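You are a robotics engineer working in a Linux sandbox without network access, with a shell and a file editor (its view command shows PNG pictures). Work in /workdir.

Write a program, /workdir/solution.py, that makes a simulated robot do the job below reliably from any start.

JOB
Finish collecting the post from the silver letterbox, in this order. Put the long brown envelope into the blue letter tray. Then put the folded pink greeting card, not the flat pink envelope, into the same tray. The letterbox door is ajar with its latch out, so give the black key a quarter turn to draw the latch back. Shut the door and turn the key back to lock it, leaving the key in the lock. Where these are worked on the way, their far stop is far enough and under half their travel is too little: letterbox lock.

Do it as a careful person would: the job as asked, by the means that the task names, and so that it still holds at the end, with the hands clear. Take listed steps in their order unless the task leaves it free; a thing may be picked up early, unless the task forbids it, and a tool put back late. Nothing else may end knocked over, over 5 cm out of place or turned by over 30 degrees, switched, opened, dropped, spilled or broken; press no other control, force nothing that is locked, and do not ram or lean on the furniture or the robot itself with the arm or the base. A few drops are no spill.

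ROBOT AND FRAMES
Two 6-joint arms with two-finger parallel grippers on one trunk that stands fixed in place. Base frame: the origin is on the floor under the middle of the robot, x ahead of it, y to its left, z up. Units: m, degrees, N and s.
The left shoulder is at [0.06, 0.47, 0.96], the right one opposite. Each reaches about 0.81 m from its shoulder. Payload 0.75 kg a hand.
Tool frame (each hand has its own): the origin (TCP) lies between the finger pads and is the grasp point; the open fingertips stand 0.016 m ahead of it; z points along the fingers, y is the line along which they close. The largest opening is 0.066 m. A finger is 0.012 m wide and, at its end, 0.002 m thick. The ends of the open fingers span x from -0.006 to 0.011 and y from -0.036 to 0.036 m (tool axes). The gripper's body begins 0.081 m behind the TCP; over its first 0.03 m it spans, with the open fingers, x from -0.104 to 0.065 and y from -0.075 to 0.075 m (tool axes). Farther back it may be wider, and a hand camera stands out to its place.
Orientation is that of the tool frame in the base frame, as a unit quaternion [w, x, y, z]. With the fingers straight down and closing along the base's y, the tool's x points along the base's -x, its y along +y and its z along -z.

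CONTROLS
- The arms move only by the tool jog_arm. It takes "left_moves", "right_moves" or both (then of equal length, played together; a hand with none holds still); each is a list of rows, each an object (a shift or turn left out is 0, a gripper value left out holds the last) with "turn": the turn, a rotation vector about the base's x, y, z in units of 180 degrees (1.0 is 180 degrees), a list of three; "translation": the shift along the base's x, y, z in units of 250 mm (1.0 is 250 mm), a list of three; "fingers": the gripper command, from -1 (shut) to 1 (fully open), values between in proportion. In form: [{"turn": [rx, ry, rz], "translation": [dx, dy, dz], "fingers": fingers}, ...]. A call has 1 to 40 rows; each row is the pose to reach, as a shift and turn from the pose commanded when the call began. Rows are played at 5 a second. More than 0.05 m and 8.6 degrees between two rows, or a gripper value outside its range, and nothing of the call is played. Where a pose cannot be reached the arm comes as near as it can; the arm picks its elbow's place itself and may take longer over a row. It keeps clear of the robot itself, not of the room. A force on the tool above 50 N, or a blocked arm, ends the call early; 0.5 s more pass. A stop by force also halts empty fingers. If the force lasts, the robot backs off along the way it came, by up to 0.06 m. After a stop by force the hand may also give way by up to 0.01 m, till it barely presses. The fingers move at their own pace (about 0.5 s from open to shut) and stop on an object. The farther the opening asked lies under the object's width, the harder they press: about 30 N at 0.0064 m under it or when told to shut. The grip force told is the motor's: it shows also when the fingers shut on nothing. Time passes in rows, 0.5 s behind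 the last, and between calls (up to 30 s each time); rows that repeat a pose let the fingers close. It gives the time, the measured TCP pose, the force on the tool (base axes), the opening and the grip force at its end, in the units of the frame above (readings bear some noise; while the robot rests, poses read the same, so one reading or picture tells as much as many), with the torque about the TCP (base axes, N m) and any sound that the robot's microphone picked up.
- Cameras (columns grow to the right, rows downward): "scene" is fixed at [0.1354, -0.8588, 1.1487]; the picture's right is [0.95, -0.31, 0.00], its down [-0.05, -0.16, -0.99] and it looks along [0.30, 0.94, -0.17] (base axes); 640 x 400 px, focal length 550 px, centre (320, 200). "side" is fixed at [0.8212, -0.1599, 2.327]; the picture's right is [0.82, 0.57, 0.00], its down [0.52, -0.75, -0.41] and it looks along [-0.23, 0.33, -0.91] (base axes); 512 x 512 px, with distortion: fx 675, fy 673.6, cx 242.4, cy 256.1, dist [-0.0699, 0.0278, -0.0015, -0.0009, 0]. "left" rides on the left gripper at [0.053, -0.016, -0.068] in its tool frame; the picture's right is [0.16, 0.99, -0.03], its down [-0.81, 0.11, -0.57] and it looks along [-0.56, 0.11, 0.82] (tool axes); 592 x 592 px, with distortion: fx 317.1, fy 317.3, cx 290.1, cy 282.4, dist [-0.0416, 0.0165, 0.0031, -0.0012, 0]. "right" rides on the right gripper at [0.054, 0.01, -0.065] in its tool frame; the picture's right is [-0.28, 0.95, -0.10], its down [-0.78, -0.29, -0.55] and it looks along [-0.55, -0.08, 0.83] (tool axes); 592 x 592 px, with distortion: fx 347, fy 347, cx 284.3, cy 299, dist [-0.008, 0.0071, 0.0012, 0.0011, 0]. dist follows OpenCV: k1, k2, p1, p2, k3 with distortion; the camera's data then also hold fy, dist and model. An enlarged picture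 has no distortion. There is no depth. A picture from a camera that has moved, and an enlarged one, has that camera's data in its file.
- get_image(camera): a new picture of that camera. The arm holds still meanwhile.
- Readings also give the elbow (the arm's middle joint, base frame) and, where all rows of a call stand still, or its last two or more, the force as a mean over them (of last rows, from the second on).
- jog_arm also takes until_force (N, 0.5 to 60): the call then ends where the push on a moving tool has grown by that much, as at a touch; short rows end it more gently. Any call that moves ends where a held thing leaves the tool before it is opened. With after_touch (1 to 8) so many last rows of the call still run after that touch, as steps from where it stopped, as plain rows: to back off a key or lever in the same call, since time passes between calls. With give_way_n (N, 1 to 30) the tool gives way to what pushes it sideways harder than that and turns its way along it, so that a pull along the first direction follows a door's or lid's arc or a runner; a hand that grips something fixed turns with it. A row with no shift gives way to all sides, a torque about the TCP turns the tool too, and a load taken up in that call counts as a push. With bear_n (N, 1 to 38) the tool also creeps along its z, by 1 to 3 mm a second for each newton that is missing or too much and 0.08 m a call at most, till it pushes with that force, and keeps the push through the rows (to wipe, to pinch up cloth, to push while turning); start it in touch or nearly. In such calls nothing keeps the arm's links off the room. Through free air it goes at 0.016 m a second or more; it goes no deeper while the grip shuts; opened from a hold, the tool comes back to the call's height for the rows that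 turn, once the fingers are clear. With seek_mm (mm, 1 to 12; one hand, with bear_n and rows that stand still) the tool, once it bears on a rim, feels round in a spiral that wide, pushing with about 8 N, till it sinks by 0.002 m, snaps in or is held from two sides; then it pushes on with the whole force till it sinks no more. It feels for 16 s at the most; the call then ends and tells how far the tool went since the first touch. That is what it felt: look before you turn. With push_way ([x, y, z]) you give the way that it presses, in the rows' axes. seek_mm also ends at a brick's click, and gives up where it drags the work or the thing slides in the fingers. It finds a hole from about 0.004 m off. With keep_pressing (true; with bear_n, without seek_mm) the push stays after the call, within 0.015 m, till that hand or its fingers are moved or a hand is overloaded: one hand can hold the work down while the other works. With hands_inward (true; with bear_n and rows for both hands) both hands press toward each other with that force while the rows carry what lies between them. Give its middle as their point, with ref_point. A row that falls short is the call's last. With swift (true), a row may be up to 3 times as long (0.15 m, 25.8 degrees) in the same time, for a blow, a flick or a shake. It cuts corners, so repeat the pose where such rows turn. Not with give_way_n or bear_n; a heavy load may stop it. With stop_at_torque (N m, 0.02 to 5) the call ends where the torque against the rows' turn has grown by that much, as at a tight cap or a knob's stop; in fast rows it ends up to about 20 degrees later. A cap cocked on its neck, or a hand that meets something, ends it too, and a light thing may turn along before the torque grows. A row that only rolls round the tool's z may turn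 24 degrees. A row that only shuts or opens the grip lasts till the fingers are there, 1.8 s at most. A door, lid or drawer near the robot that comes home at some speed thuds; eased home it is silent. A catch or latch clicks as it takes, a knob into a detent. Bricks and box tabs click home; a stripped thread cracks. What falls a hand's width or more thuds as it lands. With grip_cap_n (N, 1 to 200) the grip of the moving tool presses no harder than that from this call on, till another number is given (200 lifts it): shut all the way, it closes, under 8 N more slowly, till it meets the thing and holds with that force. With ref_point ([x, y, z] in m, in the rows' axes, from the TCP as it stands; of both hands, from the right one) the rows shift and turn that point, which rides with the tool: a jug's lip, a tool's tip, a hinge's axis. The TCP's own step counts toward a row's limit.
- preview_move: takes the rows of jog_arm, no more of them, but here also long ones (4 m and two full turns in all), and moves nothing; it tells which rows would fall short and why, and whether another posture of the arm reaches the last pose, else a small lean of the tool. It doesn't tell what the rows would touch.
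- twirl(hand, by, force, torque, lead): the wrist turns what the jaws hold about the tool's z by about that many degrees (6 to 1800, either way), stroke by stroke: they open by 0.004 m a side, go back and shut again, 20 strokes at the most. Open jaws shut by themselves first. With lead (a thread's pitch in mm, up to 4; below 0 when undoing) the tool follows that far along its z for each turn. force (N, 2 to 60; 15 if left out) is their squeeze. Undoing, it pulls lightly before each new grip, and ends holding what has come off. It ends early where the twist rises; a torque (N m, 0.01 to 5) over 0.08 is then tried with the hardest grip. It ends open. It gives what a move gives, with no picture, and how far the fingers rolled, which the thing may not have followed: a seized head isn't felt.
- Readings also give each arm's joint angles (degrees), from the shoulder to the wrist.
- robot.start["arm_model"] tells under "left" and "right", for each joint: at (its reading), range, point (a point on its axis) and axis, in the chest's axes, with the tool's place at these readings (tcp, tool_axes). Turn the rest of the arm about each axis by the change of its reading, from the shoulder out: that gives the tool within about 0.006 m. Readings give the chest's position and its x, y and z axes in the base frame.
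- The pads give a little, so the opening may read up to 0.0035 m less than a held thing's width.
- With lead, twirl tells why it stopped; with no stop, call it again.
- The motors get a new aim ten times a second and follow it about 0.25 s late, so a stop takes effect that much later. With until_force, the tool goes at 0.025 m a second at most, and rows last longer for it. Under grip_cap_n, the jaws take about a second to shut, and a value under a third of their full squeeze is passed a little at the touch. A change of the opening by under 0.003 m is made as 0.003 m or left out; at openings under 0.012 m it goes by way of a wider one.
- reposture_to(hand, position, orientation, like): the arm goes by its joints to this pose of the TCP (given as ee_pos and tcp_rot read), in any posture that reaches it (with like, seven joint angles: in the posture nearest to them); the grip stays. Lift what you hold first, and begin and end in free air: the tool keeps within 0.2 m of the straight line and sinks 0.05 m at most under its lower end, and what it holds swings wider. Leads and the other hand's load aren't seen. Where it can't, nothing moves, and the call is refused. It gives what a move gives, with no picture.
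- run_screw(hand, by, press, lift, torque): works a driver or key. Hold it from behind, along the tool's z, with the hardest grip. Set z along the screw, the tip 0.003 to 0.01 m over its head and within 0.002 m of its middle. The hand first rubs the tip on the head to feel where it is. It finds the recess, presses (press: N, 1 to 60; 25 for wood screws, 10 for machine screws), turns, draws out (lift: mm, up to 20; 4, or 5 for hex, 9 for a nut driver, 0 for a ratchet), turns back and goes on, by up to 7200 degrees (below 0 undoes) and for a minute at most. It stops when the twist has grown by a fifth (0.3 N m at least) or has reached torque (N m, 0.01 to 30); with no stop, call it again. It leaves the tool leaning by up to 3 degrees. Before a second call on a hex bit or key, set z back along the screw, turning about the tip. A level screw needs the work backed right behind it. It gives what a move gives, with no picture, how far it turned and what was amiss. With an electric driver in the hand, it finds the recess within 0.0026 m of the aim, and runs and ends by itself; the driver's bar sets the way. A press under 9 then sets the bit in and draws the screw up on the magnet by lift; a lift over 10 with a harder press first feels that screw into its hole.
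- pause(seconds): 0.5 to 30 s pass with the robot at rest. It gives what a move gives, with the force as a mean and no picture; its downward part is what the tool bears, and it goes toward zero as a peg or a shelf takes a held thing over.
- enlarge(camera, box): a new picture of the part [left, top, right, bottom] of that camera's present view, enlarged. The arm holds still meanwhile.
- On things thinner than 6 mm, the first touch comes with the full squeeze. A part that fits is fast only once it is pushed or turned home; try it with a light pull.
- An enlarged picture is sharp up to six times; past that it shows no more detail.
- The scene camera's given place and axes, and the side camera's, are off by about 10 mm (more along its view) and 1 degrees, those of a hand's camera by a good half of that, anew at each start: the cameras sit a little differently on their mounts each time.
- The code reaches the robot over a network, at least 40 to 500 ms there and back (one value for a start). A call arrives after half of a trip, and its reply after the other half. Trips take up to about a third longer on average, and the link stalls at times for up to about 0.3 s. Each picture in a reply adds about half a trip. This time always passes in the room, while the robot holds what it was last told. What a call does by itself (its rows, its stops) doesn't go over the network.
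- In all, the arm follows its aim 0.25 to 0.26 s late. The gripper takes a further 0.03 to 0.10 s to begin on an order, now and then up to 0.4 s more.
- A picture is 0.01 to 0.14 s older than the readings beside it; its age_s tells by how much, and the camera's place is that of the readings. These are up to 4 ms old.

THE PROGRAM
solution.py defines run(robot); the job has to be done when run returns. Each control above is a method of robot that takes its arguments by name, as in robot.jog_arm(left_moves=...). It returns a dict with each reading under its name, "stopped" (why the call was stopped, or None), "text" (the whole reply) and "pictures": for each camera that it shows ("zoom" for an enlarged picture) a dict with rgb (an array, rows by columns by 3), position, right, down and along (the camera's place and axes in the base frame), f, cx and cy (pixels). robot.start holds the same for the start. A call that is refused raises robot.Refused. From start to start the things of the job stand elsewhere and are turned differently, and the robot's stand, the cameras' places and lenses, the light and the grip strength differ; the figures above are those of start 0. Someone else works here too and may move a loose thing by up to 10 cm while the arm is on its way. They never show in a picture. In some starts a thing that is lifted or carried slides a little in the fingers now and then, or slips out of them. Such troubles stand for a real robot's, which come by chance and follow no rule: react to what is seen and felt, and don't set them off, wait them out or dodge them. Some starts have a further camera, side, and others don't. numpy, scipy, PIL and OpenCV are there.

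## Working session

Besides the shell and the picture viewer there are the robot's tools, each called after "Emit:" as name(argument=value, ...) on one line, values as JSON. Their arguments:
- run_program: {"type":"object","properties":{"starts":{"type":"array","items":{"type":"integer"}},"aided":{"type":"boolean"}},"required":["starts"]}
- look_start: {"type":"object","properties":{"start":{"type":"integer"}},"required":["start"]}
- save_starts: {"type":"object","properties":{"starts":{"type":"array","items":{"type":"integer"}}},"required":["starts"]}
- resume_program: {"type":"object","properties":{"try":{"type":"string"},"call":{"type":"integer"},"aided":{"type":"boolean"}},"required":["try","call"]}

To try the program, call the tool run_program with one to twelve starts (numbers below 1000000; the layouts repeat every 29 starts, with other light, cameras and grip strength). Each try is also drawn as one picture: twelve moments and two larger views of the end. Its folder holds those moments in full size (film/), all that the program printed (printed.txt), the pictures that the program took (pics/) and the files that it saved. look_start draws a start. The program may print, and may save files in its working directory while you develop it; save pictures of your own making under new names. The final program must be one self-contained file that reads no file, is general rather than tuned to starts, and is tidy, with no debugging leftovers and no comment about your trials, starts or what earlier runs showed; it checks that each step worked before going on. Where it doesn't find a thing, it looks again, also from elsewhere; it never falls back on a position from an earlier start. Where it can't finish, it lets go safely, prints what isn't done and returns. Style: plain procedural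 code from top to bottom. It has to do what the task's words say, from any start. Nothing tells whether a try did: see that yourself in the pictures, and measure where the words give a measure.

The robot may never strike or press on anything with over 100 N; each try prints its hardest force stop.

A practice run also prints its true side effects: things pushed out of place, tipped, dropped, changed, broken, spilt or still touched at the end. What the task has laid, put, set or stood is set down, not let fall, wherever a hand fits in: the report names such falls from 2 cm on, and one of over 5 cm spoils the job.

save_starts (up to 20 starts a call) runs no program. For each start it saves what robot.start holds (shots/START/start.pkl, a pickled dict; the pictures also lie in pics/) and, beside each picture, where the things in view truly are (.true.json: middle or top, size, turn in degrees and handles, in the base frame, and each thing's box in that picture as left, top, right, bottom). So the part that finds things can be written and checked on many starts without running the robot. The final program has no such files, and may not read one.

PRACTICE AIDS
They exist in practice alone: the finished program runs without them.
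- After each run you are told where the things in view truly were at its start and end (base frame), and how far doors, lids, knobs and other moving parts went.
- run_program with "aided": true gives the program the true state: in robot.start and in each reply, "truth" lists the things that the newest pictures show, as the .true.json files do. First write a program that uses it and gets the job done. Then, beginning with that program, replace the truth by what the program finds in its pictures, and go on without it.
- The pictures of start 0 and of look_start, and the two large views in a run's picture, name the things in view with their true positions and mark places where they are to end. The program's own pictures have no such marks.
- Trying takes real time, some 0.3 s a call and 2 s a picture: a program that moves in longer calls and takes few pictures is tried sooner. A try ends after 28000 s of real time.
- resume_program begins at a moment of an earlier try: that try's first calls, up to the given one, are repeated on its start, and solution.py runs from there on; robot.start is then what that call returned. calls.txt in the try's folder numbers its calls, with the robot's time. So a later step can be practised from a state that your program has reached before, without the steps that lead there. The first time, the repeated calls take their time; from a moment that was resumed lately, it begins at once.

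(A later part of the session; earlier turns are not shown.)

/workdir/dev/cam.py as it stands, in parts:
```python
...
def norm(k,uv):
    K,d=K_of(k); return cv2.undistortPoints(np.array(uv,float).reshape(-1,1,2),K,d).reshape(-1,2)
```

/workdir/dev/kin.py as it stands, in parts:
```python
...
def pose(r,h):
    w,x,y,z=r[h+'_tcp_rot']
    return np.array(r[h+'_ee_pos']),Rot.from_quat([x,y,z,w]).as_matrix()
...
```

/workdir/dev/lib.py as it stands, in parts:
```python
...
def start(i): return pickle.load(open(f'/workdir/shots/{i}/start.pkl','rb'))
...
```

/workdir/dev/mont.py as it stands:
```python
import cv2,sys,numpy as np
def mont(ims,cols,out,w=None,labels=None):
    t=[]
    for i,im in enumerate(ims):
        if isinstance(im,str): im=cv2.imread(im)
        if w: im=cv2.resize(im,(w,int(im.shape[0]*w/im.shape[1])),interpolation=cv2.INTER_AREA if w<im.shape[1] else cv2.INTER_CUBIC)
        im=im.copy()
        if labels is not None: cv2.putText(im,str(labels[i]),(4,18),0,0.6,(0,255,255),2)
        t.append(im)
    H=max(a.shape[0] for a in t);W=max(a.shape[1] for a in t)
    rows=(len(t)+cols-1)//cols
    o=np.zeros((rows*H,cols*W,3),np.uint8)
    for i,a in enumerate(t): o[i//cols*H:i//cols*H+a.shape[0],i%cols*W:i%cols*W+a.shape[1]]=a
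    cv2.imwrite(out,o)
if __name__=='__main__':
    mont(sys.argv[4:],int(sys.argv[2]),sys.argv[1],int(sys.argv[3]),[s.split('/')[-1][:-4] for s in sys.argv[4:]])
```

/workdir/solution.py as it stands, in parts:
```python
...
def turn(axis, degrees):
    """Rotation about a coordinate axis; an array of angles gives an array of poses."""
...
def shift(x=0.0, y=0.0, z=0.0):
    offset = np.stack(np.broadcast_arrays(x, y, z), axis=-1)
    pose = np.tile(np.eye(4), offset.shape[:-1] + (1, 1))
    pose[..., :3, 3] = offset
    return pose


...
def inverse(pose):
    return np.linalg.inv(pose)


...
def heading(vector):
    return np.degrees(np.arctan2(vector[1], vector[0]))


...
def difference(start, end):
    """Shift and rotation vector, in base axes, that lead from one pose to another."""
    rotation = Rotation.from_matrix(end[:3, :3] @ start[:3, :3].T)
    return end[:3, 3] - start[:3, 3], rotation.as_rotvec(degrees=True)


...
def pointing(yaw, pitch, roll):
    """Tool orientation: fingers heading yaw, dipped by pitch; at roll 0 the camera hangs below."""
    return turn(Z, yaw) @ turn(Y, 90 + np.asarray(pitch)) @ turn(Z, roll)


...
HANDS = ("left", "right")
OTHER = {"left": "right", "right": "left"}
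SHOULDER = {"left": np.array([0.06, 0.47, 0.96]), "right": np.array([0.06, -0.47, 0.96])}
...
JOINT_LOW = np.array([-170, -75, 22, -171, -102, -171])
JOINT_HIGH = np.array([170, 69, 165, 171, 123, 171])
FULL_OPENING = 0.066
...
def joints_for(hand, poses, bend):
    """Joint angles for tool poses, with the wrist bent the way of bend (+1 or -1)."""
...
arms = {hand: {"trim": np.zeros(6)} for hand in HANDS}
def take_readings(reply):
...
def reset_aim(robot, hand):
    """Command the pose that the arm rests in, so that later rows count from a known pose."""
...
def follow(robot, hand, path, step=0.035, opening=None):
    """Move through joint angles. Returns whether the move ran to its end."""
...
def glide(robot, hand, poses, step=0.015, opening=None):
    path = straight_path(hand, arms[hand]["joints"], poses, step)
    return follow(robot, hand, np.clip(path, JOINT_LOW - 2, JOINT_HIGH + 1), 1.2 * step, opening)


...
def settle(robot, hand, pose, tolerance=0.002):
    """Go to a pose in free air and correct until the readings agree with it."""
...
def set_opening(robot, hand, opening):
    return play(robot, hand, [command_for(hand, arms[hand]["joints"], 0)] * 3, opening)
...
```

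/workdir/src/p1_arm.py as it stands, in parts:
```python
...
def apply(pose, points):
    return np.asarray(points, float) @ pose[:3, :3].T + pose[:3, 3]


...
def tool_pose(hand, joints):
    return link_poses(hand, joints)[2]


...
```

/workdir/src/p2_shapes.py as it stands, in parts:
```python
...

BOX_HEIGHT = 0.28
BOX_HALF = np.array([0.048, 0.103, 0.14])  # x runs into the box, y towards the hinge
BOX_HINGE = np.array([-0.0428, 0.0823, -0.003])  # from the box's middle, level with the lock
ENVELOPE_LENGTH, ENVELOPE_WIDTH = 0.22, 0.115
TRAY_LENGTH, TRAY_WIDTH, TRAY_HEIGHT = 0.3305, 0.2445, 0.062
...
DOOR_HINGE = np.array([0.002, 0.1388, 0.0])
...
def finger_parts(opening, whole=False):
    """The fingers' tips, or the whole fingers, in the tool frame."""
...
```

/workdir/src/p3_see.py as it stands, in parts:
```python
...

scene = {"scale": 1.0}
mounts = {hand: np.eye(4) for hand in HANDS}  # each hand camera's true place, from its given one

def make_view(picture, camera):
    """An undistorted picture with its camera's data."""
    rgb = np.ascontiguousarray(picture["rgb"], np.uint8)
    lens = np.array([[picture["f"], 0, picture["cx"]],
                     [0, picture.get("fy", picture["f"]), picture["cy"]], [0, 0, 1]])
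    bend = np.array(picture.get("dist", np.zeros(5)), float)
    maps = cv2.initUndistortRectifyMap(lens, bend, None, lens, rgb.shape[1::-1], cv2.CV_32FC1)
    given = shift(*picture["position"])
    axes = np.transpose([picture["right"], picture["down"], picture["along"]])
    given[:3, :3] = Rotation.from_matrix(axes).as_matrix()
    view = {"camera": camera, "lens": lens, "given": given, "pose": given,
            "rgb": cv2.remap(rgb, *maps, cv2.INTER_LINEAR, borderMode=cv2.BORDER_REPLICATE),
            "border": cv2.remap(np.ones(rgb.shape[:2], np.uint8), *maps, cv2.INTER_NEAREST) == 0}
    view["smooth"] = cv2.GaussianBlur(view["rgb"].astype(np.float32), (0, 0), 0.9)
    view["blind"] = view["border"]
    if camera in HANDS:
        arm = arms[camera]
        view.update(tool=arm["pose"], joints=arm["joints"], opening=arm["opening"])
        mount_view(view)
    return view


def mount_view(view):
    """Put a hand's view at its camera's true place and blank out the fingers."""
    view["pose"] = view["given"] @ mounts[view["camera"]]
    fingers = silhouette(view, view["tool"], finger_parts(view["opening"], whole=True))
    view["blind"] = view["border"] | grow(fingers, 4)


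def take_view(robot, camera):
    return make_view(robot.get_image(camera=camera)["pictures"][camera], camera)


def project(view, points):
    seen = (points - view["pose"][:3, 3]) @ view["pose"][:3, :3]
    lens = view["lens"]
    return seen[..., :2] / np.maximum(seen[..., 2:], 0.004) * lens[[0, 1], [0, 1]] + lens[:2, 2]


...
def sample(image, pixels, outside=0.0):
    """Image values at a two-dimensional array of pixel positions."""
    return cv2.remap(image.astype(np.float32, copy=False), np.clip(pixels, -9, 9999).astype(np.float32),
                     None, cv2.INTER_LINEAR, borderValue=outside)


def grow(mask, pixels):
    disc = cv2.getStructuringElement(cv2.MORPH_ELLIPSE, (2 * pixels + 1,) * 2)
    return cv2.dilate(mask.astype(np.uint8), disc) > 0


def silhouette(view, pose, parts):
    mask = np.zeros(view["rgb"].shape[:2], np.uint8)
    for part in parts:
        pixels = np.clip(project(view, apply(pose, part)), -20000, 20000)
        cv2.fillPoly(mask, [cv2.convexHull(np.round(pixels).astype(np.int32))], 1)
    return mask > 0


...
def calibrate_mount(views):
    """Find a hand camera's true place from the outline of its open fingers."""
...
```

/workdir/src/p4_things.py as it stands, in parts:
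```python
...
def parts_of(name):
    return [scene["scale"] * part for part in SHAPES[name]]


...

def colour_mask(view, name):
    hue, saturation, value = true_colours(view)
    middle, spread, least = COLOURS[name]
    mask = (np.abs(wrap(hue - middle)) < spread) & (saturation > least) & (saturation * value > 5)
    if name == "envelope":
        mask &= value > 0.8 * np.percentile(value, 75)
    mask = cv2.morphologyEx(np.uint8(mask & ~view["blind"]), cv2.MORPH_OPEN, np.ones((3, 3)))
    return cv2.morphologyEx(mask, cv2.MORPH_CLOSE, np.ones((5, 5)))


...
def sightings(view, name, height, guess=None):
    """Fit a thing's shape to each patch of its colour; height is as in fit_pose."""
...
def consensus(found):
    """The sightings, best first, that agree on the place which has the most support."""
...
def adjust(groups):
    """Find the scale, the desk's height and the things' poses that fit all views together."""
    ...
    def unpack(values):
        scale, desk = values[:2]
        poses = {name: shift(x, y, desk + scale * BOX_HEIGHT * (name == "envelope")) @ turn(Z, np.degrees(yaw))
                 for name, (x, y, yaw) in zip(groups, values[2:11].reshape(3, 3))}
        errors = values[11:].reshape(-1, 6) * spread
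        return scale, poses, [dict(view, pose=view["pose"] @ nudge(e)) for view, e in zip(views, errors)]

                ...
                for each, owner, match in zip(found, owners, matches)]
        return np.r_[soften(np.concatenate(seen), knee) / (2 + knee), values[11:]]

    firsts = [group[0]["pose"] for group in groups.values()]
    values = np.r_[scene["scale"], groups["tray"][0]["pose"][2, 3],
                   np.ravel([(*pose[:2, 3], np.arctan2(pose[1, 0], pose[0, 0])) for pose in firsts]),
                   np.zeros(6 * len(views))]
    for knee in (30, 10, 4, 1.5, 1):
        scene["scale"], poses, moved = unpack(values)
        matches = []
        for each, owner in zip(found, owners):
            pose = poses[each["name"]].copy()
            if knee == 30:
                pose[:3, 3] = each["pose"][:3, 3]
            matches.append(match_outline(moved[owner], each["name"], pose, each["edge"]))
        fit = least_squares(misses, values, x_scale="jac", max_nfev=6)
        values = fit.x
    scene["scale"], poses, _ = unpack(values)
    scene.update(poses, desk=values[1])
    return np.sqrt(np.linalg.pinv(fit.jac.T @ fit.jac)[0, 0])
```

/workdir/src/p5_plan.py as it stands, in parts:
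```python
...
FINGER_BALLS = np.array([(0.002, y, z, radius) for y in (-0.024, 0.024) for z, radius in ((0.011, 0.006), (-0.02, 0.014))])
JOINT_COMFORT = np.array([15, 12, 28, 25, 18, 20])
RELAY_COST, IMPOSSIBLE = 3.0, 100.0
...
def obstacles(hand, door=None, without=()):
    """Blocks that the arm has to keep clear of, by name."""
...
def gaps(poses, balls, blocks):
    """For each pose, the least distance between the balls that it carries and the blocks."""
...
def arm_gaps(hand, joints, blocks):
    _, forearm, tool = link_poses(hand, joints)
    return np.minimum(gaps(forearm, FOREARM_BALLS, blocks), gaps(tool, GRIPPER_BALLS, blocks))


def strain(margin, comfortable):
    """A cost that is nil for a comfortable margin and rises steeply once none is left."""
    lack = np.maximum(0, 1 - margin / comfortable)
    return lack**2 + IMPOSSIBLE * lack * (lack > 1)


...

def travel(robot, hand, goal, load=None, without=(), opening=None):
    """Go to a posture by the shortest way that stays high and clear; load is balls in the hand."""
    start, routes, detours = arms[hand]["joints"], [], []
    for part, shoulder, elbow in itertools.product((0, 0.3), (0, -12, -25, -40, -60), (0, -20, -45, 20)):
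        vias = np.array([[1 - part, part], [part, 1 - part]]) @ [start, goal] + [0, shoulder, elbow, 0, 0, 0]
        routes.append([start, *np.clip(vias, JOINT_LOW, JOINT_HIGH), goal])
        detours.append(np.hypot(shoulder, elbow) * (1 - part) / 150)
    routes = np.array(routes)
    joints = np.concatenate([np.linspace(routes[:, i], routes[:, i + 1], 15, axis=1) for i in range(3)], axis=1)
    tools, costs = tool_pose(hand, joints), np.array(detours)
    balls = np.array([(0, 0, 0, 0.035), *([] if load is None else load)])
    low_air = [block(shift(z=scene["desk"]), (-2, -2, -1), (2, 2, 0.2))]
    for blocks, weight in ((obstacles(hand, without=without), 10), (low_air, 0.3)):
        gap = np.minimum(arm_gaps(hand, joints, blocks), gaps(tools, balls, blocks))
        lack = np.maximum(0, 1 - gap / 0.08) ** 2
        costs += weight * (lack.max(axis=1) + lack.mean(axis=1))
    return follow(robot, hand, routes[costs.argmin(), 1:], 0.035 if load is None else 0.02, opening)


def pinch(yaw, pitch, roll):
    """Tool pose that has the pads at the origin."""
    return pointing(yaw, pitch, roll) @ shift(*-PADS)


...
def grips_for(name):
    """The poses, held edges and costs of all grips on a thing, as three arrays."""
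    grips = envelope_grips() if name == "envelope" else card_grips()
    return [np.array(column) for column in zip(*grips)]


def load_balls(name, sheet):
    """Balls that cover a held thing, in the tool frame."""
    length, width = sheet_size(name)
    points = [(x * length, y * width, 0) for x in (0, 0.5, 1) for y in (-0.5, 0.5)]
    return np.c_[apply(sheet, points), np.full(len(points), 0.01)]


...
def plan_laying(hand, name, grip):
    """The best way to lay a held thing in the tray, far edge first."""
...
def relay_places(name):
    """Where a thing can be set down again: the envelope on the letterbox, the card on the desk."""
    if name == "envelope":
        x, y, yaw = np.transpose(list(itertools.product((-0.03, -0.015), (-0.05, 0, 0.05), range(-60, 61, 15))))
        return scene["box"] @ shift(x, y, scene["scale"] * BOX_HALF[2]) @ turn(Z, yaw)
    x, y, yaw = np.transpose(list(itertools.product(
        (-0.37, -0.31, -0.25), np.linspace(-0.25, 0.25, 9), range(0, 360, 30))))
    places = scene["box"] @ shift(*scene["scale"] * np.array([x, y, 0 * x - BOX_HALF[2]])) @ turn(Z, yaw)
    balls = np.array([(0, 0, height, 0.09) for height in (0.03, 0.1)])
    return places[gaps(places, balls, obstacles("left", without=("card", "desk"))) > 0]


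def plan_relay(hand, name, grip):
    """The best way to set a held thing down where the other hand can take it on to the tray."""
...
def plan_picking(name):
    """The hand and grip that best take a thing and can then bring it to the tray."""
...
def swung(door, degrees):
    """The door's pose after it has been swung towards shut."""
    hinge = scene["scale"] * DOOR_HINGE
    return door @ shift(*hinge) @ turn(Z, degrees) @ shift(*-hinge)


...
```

```bash
cd /workdir && df -h . | tail -1 && cat > src/p6_post.py <<'E'


# ---------------------------------------------------------------- finding things

def lookout(hand, inward=0):
    """Posture with the hand high up and looking down, turned that far towards the other arm."""
    waist = turn(Z, -inward if hand == "left" else inward)
    return joints_for(hand, shift(*SHOULDER[hand]) @ waist @ shift(0.25, 0, 0.28) @ pointing(0, 82, 0), 1)


def park(robot, hand):
    if np.abs(arms[hand]["joints"] - lookout(hand)).max() > 5:
        travel(robot, hand, lookout(hand))


def get_ready(robot):
    """Raise both arms and calibrate their cameras. Returns the views taken on the way."""
    take_readings(robot.start)
    views = []
    for hand in HANDS:
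        views.append(make_view(robot.start["pictures"][hand], hand))
        reset_aim(robot, hand)
        for inward in (50, 0):
            raised = np.r_[arms[hand]["joints"][0], lookout(hand)[1:]]
            follow(robot, hand, [raised, lookout(hand, inward)], opening=FULL_OPENING)
            views.append(take_view(robot, hand))
        calibrate_mount(views[-3:])
    return views + fixed_views(robot)


def fixed_views(robot):
    return [take_view(robot, camera) for camera in robot.start["pictures"] if camera not in HANDS]


def further_views(robot, angles):
    """Views from the raised hands, taken only as they are asked for."""
    for inward, hand in itertools.product(angles, HANDS):
        follow(robot, hand, [lookout(hand, inward)])
        yield take_view(robot, hand)


def survey(robot, views):
    """Find envelope, tray and card, and from them the desk and the letterbox."""
    heights = {"envelope": (1.0, 0.06), "tray": (0.71, 0.06), "card": (0.71, 0.06)}
    found = {name: [] for name in heights}
    for count, view in enumerate(itertools.chain(views, further_views(robot, (-45, -90, 25, 75, -20))), 1):
        for name in found:
            found[name] += sightings(view, name, heights[name])
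        groups = {name: consensus(found[name]) for name in found}
        if count >= len(views) and all(len(group) > 1 and group[0]["score"] > 0.8 for group in groups.values()):
            break
    if not all(groups.values()):
        return False
    adjust(groups)
    if scene["envelope"][0, 0] < 0:
        scene["envelope"] = scene["envelope"] @ turn(Z, 180)
    scene["box"] = scene["envelope"] @ shift(*scene["scale"] * BOX_UNDER_ENVELOPE)
    scene["door"] = swung(scene["box"] @ shift(*scene["scale"] * (BOX_HINGE - DOOR_HINGE)), -AJAR)
    return True


def search(robot, name):
    """Look for a thing from all around. Returns whether it was found."""
    for hand in HANDS:
        park(robot, hand)
    found = []
    for view in itertools.chain(fixed_views(robot), further_views(robot, (0, 50, -45, -90, 25))):
        found += sightings(view, name, (scene[name][2, 3], 0.02))
        group = consensus(found)
        if len(group) > 1:
            break
    if group:
        scene[name] = upright(group[0]["pose"])
    return bool(group)


def upright(pose):
    return shift(*pose[:3, 3]) @ turn(Z, heading(pose[:, 0]))


def look_at(robot, hand, name):
    """A thing's pose as this hand sees it from where it is, or None."""
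    found = sightings(take_view(robot, hand), name, (scene[name][2, 3], 0.02), scene[name])
    best = max(found, key=lambda each: each["score"], default=None)
    note("look", name, best and (round(best["score"], 2), six(scene[name], best["pose"])))
    if best is None or best["score"] < 0.5:
        return None
    flipped = name == "envelope" and best["pose"][:, 0] @ scene[name][:, 0] < 0
    return best["pose"] @ turn(Z, 180 * flipped)


def near(pose, other, distance, degrees):
    move, spin = difference(pose, other)
    return np.linalg.norm(move) < distance and np.linalg.norm(spin) < degrees


# ---------------------------------------------------------------- the post

def pick(robot, name):
    """Pinch and lift a thing. Returns the hand and the grip, or None if it isn't held."""
    plan = plan_picking(name)
    hand, grip = plan["hand"], plan["grip"]
    note("pick", name, hand, grip, round(plan["cost"], 1))
    if plan["cost"] >= IMPOSSIBLE:
        search(robot, name)
        return None
    park(robot, OTHER[hand])
    if not travel(robot, hand, plan["joints"][0], opening=FULL_OPENING):
        return None
    expected, seen = scene[name], look_at(robot, hand, name)
    if seen is None:
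        search(robot, name)
        return None
    scene[name] = seen
    if not near(seen, expected, 0.04, 20):
        return None
    look, ready, pinching, lifted = seen @ grips_for(name)[0][grip]
    glide(robot, hand, ready, opening=0.042)
    look_at(robot, hand, name)
    settle(robot, hand, ready, 0.004)
    settle(robot, hand, pinching, 0.003)
    take_view(robot, hand)
    set_opening(robot, hand, 0.0)
    take_view(robot, hand)
    if glide(robot, hand, lifted):
        left_behind = look_at(robot, hand, name)
        if left_behind is None or not near(left_behind, seen, 0.04, 30):
            return hand, grip
    set_opening(robot, hand, FULL_OPENING)
    return None


def set_down(robot, hand, name, grip, plan):
    """Set a held thing down for the other hand."""
    poses, sheets, _ = grips_for(name)
    look, ready, pinching, lifted = shift(z=0.003) @ plan["place"] @ poses[grip]
    if not travel(robot, hand, plan["joints"][3], load_balls(name, sheets[grip]), (name,)):
        return False
    glide(robot, hand, shift(z=0.02) @ pinching)
    settle(robot, hand, pinching, 0.003)
    set_opening(robot, hand, 0.03)
    scene[name] = plan["place"]
    glide(robot, hand, [ready, look])
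    look_at(robot, hand, name)
    return True


def lay(robot, hand, name, grip):
    """Carry a held thing to the tray, lay it in and let go."""
    load = load_balls(name, grips_for(name)[1][grip])
    for _ in range(4):
        plan = plan_laying(hand, name, grip)
        note("lay", round(plan["cost"], 1))
        if plan["cost"] > RELAY_COST:
            relay = plan_relay(hand, name, grip)
            if relay["cost"] < plan["cost"]:
                set_down(robot, hand, name, grip, relay)
                return False
        if not travel(robot, hand, plan["joints"][0], load, (name,)):
            return False
        expected, seen = scene["tray"], look_at(robot, hand, "tray")
        if seen is None:
            break
        scene["tray"] = seen
        if near(seen, expected, 0.03, 10):
            break
    hover, touching, lying = scene["tray"] @ inverse(expected) @ plan["poses"]
    glide(robot, hand, [hover, touching, lying])
    take_view(robot, hand)
    set_opening(robot, hand, 0.03 if name == "envelope" else 0.05)
    clear = lying @ shift(z=-0.04)
    glide(robot, hand, [clear, shift(z=0.08) @ clear, hover])
    take_view(robot, hand)
    del scene[name]
    return True


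def put_in_tray(robot, name):
    for _ in range(6):
        held = pick(robot, name)
        if held and lay(robot, held[0], name, held[1]):
            return True
    return False
E
cat > src/p9_run.py <<'E'


def run(robot):
    if not survey(robot, get_ready(robot)):
        print("Not found")
        return
    note("survey", round(scene["scale"], 3), round(scene["desk"], 3))
    for name in ("envelope", "card"):
        if not put_in_tray(robot, name):
            print("Not done", name)
            break
    for hand in HANDS:
        park(robot, hand)
E
python3 - <<'E'
p='/workdir/src/p2_shapes.py'; s=open(p).read()
s=s.replace("ENVELOPE_LENGTH, ENVELOPE_WIDTH =","BOX_UNDER_ENVELOPE, AJAR = np.array([-0.0095, -0.028, -0.14]), 25  # first guesses for the search\nENVELOPE_LENGTH, ENVELOPE_WIDTH =",1)
open(p,'w').write(s)
p='/workdir/src/p3_see.py'; s=open(p).read()
s=s.replace('scene = {"scale": 1.0}','scene = {"scale": 1.03}')
open(p,'w').write(s)
E
cat > dev/x.py <<'E'


# ---- dev wrapper
import pickle,copy,traceback
LOG=[]; TRUE={}; CALL=[0]
np.set_printoptions(precision=0,suppress=True,linewidth=200)
def six(a,b):
    d=inverse(a)@b; return np.r_[d[:3,3]*1000,Rotation.from_matrix(d[:3,:3]).as_rotvec(degrees=True)].round().astype(int).tolist()
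def note(*a):
    t=' '.join(str(x) for x in a).replace('np.float64',''); LOG.append({'kind':'note','text':t,'call':CALL[0]}); open('notes.txt','a').write('%d %s\n'%(CALL[0],t))
class Spy:
    def __init__(s,r): s.r=r; s.start=r.start; s.Refused=r.Refused; s.log('start',{},r.start)
    def log(s,n,k,r):
        T={t['name']:t for t in r.get('truth',[])}; TRUE.update(T)
        LOG.append({'kind':n,'call':CALL[0],'args':k if n!='jog_arm' else {a:len(b) for a,b in k.items() if isinstance(b,list)},'truth':T,'scene':copy.deepcopy(scene),'mounts':dict(mounts),'arms':copy.deepcopy(arms),
          'reply':{a:b for a,b in r.items() if a not in('pictures','truth')},'pictures':{c:{a:b for a,b in p.items() if a!='rgb'} for c,p in r.get('pictures',{}).items()}})
        if r.get('stopped'): note('STOP',r['stopped'])
        if 'heard' in r.get('text',''): note([l for l in r['text'].split('\n') if 'heard' in l][0])
    def __getattr__(s,n):
        def f(**k):
            try: r=getattr(s.r,n)(**k)
            except s.Refused as e: note('REFUSED',n,e); raise
            CALL[0]+=1; s.log(n,k,r); return r
        return f
_run=run
def run(robot):
    try: _run(Spy(robot))
    except Exception: note(traceback.format_exc()); print(traceback.format_exc()[-600:])
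    pickle.dump(LOG,open('log.pkl','wb'))
E
cat > dev/b.sh <<'E'
cd /workdir; cat src/p*.py "$@" dev/x.py > solution.py; python3 -c "import solution"
E
sh dev/b.sh
```

```text
/dev/vda        252G  2.2G   79G   3% /
```

Emit:
run_program(starts=[0,4,10], aided=true)

```text
start 0: the program ran to its end; ended at 113 s after 48 calls; force stops 0; side effects: none; picture: runs/015_start0/film.png
truly, at the start (base frame, m): brown envelope middle [0.563, 0.387, 0.968], turned -44.0 degrees; in tray middle [0.408, 0.649, 0.718], turned 127.0 degrees; greeting card middle [0.487, 0.051, 0.758], turned 110.0 degrees; letterbox lock middle [0.546, 0.252, 0.824], turned to 0.0 degrees (shut 0.0, open 90.0); letterbox door middle [0.517, 0.31, 0.819], turned to 25.0 degrees (shut 0.0, open 112.0); black key middle [0.529, 0.254, 0.824], turned 21.0 degrees
truly, at the end (base frame, m): brown envelope middle [0.449, 0.674, 0.691], turned 38.0 degrees; in tray middle [0.408, 0.649, 0.718], turned 127.0 degrees; greeting card middle [0.443, 0.639, 0.718], turned -65.0 degrees; letterbox lock middle [0.546, 0.252, 0.824], turned to 0.0 degrees (shut 0.0, open 90.0); letterbox door middle [0.517, 0.31, 0.819], turned to 25.0 degrees (shut 0.0, open 112.0)
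truly, parts that move: letterbox lock turns from 0 (shut) to 90 (open) degrees: 0 at the start, 0 to 0 on the way, 0 at the end; letterbox door turns from 0 (shut) to 112 (open) degrees: 25 at the start, 25 to 25 on the way, 25 at the end

start 4: the program ran to its end; ended at 108 s after 49 calls; force stops 0; side effects: none; picture: runs/015_start4/film.png
truly, at the start (base frame, m): brown envelope middle [0.651, 0.073, 0.984], turned -88.0 degrees; in tray middle [0.555, 0.415, 0.731], turned 137.0 degrees; greeting card middle [0.47, -0.213, 0.772], turned 74.0 degrees; letterbox lock middle [0.544, -0.013, 0.838], turned to 0.0 degrees (shut 0.0, open 90.0); letterbox door middle [0.563, 0.05, 0.833], turned to 25.0 degrees (shut 0.0, open 112.0); black key middle [0.533, 0.001, 0.838], turned -23.0 degrees
truly, at the end (base frame, m): brown envelope middle [0.581, 0.434, 0.704], turned 48.0 degrees; in tray middle [0.555, 0.415, 0.731], turned 137.0 degrees; greeting card middle [0.597, 0.413, 0.731], turned -137.0 degrees; letterbox lock middle [0.544, -0.013, 0.838], turned to 0.0 degrees (shut 0.0, open 90.0); letterbox door middle [0.563, 0.05, 0.833], turned to 25.0 degrees (shut 0.0, open 112.0)
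truly, parts that move: letterbox lock turns from 0 (shut) to 90 (open) degrees: 0 at the start, 0 to 0 on the way, 0 at the end; letterbox door turns from 0 (shut) to 112 (open) degrees: 25 at the start, 25 to 25 on the way, 25 at the end

start 10: the program ran to its end; ended at 121 s after 70 calls; force stops 0; side effects: none; picture: runs/015_start10/film.png
truly, at the start (base frame, m): brown envelope middle [0.483, 0.452, 0.94], turned -50.0 degrees; in tray middle [0.161, 0.649, 0.7], turned 159.0 degrees; greeting card middle [0.267, 0.201, 0.738], turned -93.0 degrees; letterbox lock middle [0.454, 0.326, 0.802], turned to 0.0 degrees (shut 0.0, open 90.0); letterbox door middle [0.431, 0.384, 0.797], turned to 25.0 degrees (shut 0.0, open 112.0); letterbox middle [0.493, 0.426, 0.805], turned -50.0 degrees; black key middle [0.438, 0.329, 0.801], turned 15.0 degrees
truly, at the end (base frame, m): brown envelope middle [0.188, 0.716, 0.674], turned -20.0 degrees; in tray middle [0.161, 0.649, 0.7], turned 159.0 degrees; greeting card middle [0.143, 0.724, 0.7], turned 70.0 degrees; letterbox lock middle [0.454, 0.326, 0.802], turned to 0.0 degrees (shut 0.0, open 90.0); letterbox door middle [0.431, 0.384, 0.797], turned to 25.0 degrees (shut 0.0, open 112.0)
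truly, parts that move: letterbox lock turns from 0 (shut) to 90 (open) degrees: 0 at the start, 0 to 0 on the way, 0 at the end; letterbox door turns from 0 (shut) to 112 (open) degrees: 25 at the start, 25 to 25 on the way, 25 at the end
```

```bash
cd /workdir && tail -n 50 runs/015_start*/notes.txt; python3 dev/mont.py tmp/m.png 7 280 $(ls runs/015_start4/pics/*.png | tail -n +5)
```

```text
==> runs/015_start0/notes.txt <==
12 survey 1.011 0.68
12 pick envelope left 19 1.8
14 look envelope ((0.99), [-14, -2, 7, -1, 1, 0])
16 look envelope None
22 look envelope None
22 lay 1.3
24 look tray ((0.67), [-10, -17, 0, -1, 1, -1])
29 pick card left 36 1.0
31 look card ((0.82), [-5, 10, 16, 0, 1, 3])
33 look card ((0.89), [-2, 0, -6, 1, 0, -2])
39 look card ((0.41), [11, -35, 35, 0, 0, 98])
39 lay 0.9
42 look tray ((0.16), [-2, -1, -14, 2, 1, -97])

==> runs/015_start10/notes.txt <==
32 survey 0.959 0.669
32 pick envelope left 18 2.7
35 look envelope ((0.97), [2, 1, 9, -1, -2, 0])
37 look envelope ((0.94), [4, 9, 0, 0, -1, 2])
43 look envelope ((0.8), [79, -10, 43, 2, 2, 83])
43 lay 2.3
46 look tray ((0.49), [12, -7, 2, 0, 0, 0])
51 pick card left 31 1.0
53 look card ((0.96), [-3, -1, 4, -1, 0, -1])
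55 look card ((0.95), [0, 2, 2, 0, 0, 0])
61 look card ((0.46), [-22, 8, 16, -1, -2, 0])
61 lay 1.0
64 look tray ((0.36), [-16, -4, 6, 0, 2, 0])

==> runs/015_start4/notes.txt <==
12 survey 1.013 0.697
12 pick envelope left 19 0.6
14 look envelope ((0.99), [7, 4, 14, -2, 1, 3])
16 look envelope None
22 look envelope None
22 lay 0.2
25 look tray ((0.71), [-14, 0, -6, 0, 1, 3])
30 pick card left 46 3.4
32 look card ((0.87), [4, 11, 3, 4, 1, 3])
34 look card ((0.96), [-2, -4, 0, -1, 1, 0])
40 look card ((0.46), [-6, -85, 41, -6, 8, 161])
40 lay 0.0
43 look tray ((0.26), [-54, -255, -8, 0, -2, -92])
```

View /workdir/tmp/m.png

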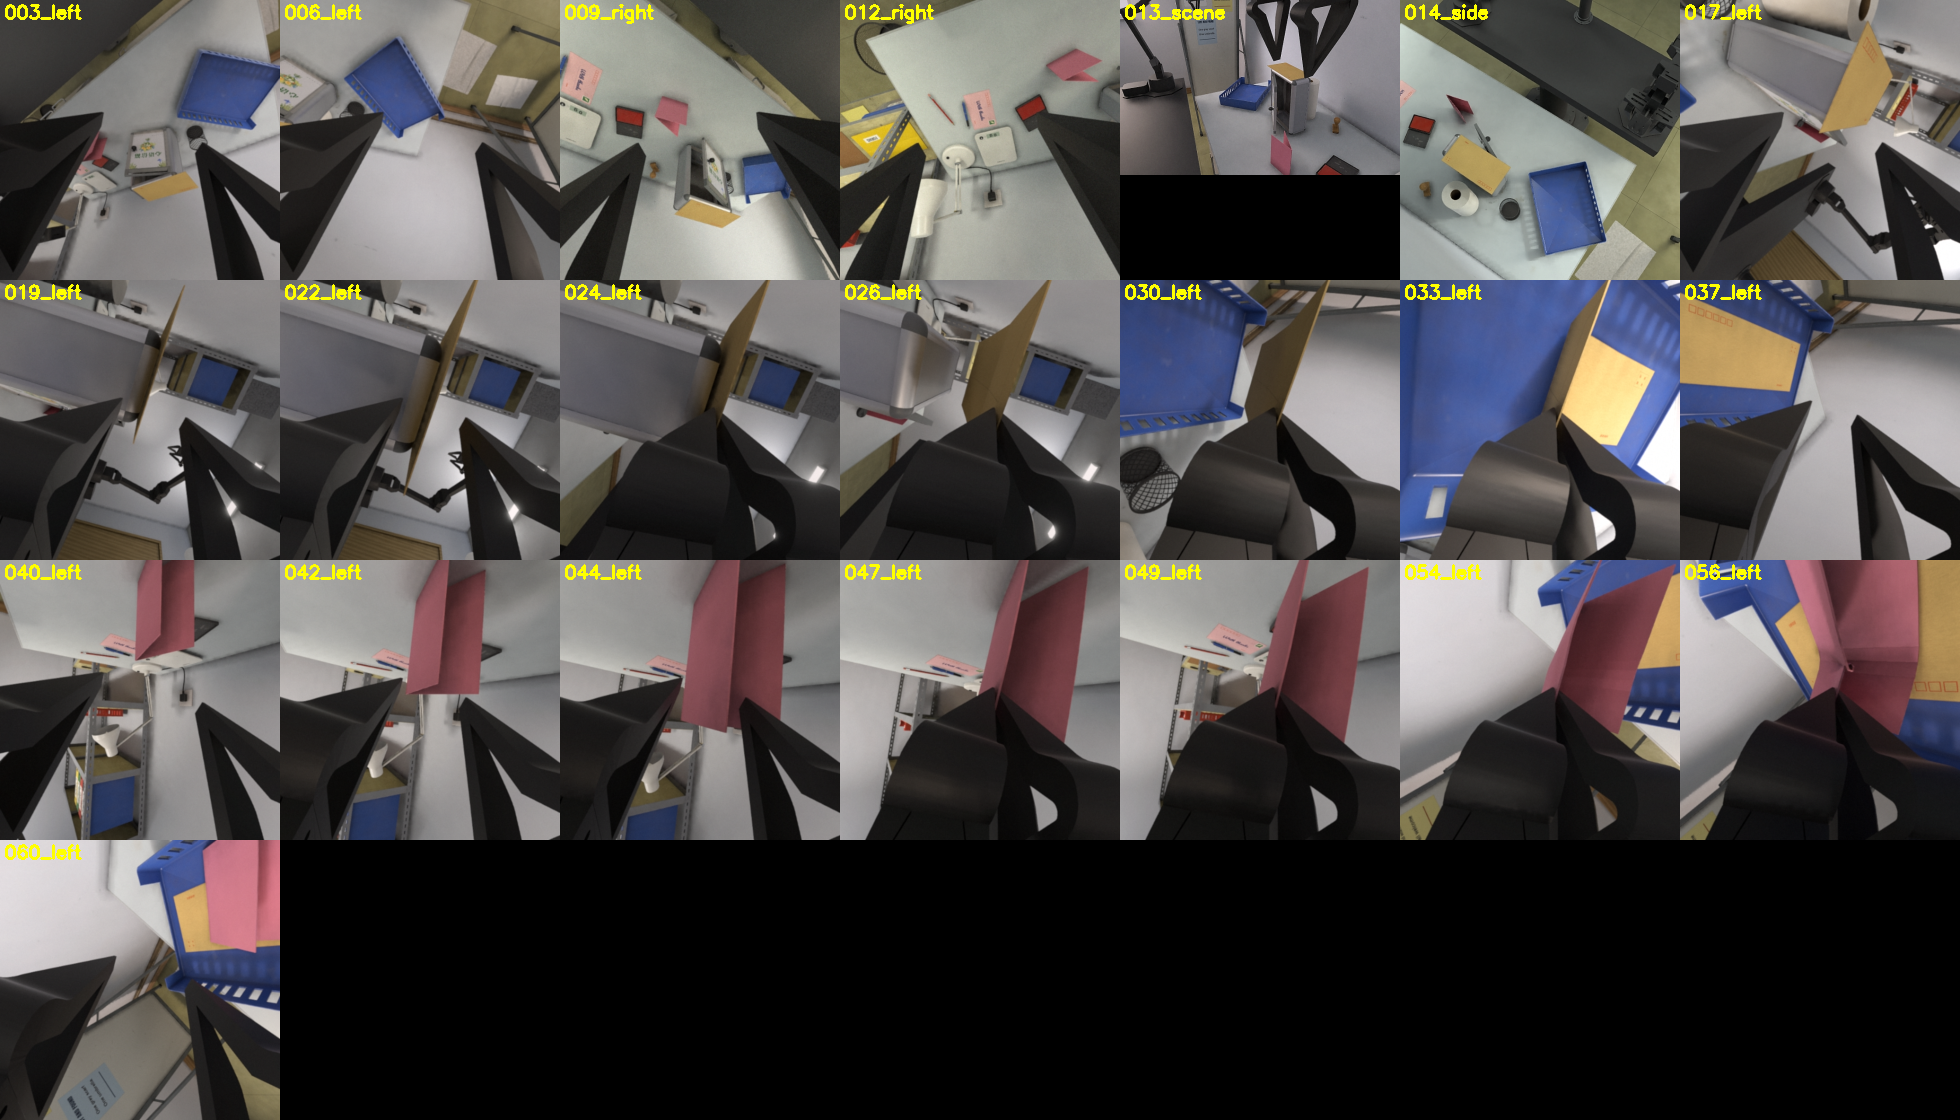

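```bash
cd /workdir && python3 - <<'E'
p='src/p3_see.py'; s=open(p).read()
s=s.replace('''    view["blind"] = view["border"]
    if camera in HANDS:
        arm = arms[camera]
        view.update(tool=arm["pose"], joints=arm["joints"], opening=arm["opening"])
        mount_view(view)
    return view
''','''    if camera in HANDS:
        view.update(tool=arms[camera]["pose"], opening=arms[camera]["opening"])
    mount_view(view)
    return view
''')
s=s.replace('''    """Put a hand's view at its camera's true place and blank out the fingers."""
    view["pose"] = view["given"] @ mounts[view["camera"]]
    fingers = silhouette(view, view["tool"], finger_parts(view["opening"], whole=True))
    view["blind"] = view["border"] | grow(fingers, 4)
''','''    """Put a view at its camera's true place and blank out the robot's fingers and stand."""
    view["pose"] = view["given"] @ mounts.get(view["camera"], np.eye(4))
    view["screened"] = view["border"].copy()
    if view["camera"] in HANDS:
        view["screened"] |= grow(silhouette(view, view["tool"], finger_parts(view["opening"], whole=True)), 4)
    view["blind"] = view["screened"] | silhouette(view, np.eye(4), [STAND_TOP])
''')
s=s.replace('''        pixels = np.clip(project(view, apply(pose, part)), -20000, 20000)
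        cv2.fillPoly(mask, [cv2.convexHull(np.round(pixels).astype(np.int32))], 1)
''','''        ahead = apply(inverse(view["pose"]) @ pose, part)[:, 2] > -0.02
        if ahead.any():
            pixels = np.clip(project(view, apply(pose, part[ahead])), -20000, 20000)
            cv2.fillPoly(mask, [cv2.convexHull(np.round(pixels).astype(np.int32))], 1)
''')
s=s.replace("mounts = {hand: np.eye(4) for hand in HANDS}  # each hand camera's true place, from its given one","mounts = {}  # each camera's true place, from its given one")
open(p,'w').write(s)
p='src/p2_shapes.py'; s=open(p).read()
s=s.replace("BOX_HEIGHT = 0.28\n","STAND_TOP = np.array(list(itertools.product(np.linspace(-0.25, 0.2, 16), np.linspace(-0.62, 0.62, 40), [0.82])))\nBOX_HEIGHT = 0.28\n")
open(p,'w').write(s)
p='src/p4_things.py'; s=open(p).read()
s=s.replace('''    scene["scale"], poses, _ = unpack(values)
    scene.update(poses, desk=values[1])
    return np.sqrt(np.linalg.pinv(fit.jac.T @ fit.jac)[0, 0])
''','''    scene["scale"], poses, moved = unpack(values)
    scene.update(poses, desk=values[1])
    mounts.update({view["camera"]: inverse(view["given"]) @ view["pose"]
                   for view in moved if view["camera"] not in HANDS})
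''').replace('''        fit = least_squares(misses, values, x_scale="jac", max_nfev=6)
        values = fit.x
''','''        values = least_squares(misses, values, x_scale="jac", max_nfev=6).x
''')
open(p,'w').write(s)
p='src/p5_plan.py'; s=open(p).read()
s=s.replace('''def pinch(yaw''','''def viewpoint(view, points, posture, load=(), without=()):
    """A posture near the given one from which a hand, screened as in its view, sees the points."""
    hand = view["camera"]
    changes = np.array(list(itertools.product(
        (-15, 0, 15), (-30, -15, 0), (-15, 0, 15, 30), range(-50, 51, 25), range(-40, 41, 20), (-60, -30, 0, 30, 60))))
    joints = np.clip(posture + changes, JOINT_LOW + 3, JOINT_HIGH - 3)
    tools, blocks = tool_pose(hand, joints), obstacles(hand, without=without)
    back = view["tool"] @ inverse(tools)
    pixels = project(view, points @ np.swapaxes(back[:, :3, :3], 1, 2) + back[:, None, :3, 3])
    free = cv2.distanceTransform(np.pad(np.uint8(~view["screened"]), 1), cv2.DIST_L2, 3)
    hidden = 1 - np.minimum(sample(free, pixels) / 40, 1).mean(axis=1)
    room = np.minimum(arm_gaps(hand, joints, blocks), gaps(tools, np.array([TIP_BALL, *load]), blocks))
    costs = 3 * hidden + np.linalg.norm(changes, axis=1) / 150 + strain(room - 0.025, 0.04)
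    return joints[(costs + strain(np.sign(posture[4]) * joints[:, 4] - 8, 15)).argmin()]


def pinch(yaw''')
s=s.replace("def travel(robot, hand, goal, load=None,","def travel(robot, hand, goal, load=(),")
s=s.replace("balls = np.array([(0, 0, 0, 0.035), *([] if load is None else load)])","balls = np.array([TIP_BALL, *load])")
s=s.replace("0.035 if load is None else 0.02","0.02 if len(load) else 0.035")
s=s.replace("JOINT_COMFORT =","TIP_BALL = (0, 0, 0, 0.035)\nJOINT_COMFORT =")
open(p,'w').write(s)
p='src/p6_post.py'; s=open(p).read()
s=s.replace('''def look_at(robot, hand, name):
    """A thing's pose as this hand sees it from where it is, or None."""
    found = sightings(take_view(robot, hand), name,''','''def hand_view(robot, hand, held=None):
    """A view from the hand with the thing that it holds blanked out."""
    view = arms[hand]["view"] = take_view(robot, hand)
    if held:
        view["screened"] |= grow(colour_mask(view, held, shaded=True), 5)
        view["blind"] |= view["screened"]
    return view


def look_at(robot, hand, name, held=None):
    """A thing's pose as this hand sees it from where it is, or None."""
    found = sightings(hand_view(robot, hand, held), name,''')
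a=s.index("    load = load_balls(name, grips_for"); b=s.index("    hover, touching, lying =")
s=s[:a]+'''    load = load_balls(name, grips_for(name)[1][grip])
    view = hand_view(robot, hand, name)
    for _ in range(4):
        plan = plan_laying(hand, name, grip)
        note("lay", round(plan["cost"], 1))
        if plan["cost"] > RELAY_COST:
            relay = plan_relay(hand, name, grip)
            if relay["cost"] < plan["cost"]:
                set_down(robot, hand, name, grip, relay)
                return False
        rim = apply(scene["tray"], np.vstack([np.linspace(*part[2:4], 4) for part in parts_of("tray")]))
        if not travel(robot, hand, viewpoint(view, rim, plan["joints"][0], load, (name,)), load, (name,)):
            return False
        expected, seen = scene["tray"], look_at(robot, hand, "tray", name)
        if seen is None:
            break
        scene["tray"] = seen
        if near(seen, expected, 0.03, 10):
            break
    if not travel(robot, hand, plan["joints"][0], load, (name,)):
        return False
    look_at(robot, hand, "tray", name)
'''+s[b:]
open(p,'w').write(s)
p='src/p4_things.py'; s=open(p).read()
s=s.replace("def colour_mask(view, name):","def colour_mask(view, name, shaded=False):").replace('''    if name == "envelope":
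        mask &=''','''    if name == "envelope" and not shaded:
        mask &=''')
open(p,'w').write(s)
E
sh dev/b.sh
cat > dev/r.py <<'E'
# summary of runs: python3 dev/r.py 016 [starts]
import sys,glob,pickle,re,numpy as np
for d in sorted(glob.glob(f'/workdir/runs/{sys.argv[1]}_start*'),key=lambda d:int(d.split('start')[-1])):
    i=d.split('start')[-1]
    if sys.argv[2:] and i not in sys.argv[2:]: continue
    t=open(d+'/notes.txt').read().strip().split('\n')
    print('#'+i,'|'.join(re.sub(r'[(),\[\]]','',l).replace('envelope','env').replace('look ','') for l in t))
E
```

```text
(no output)
```

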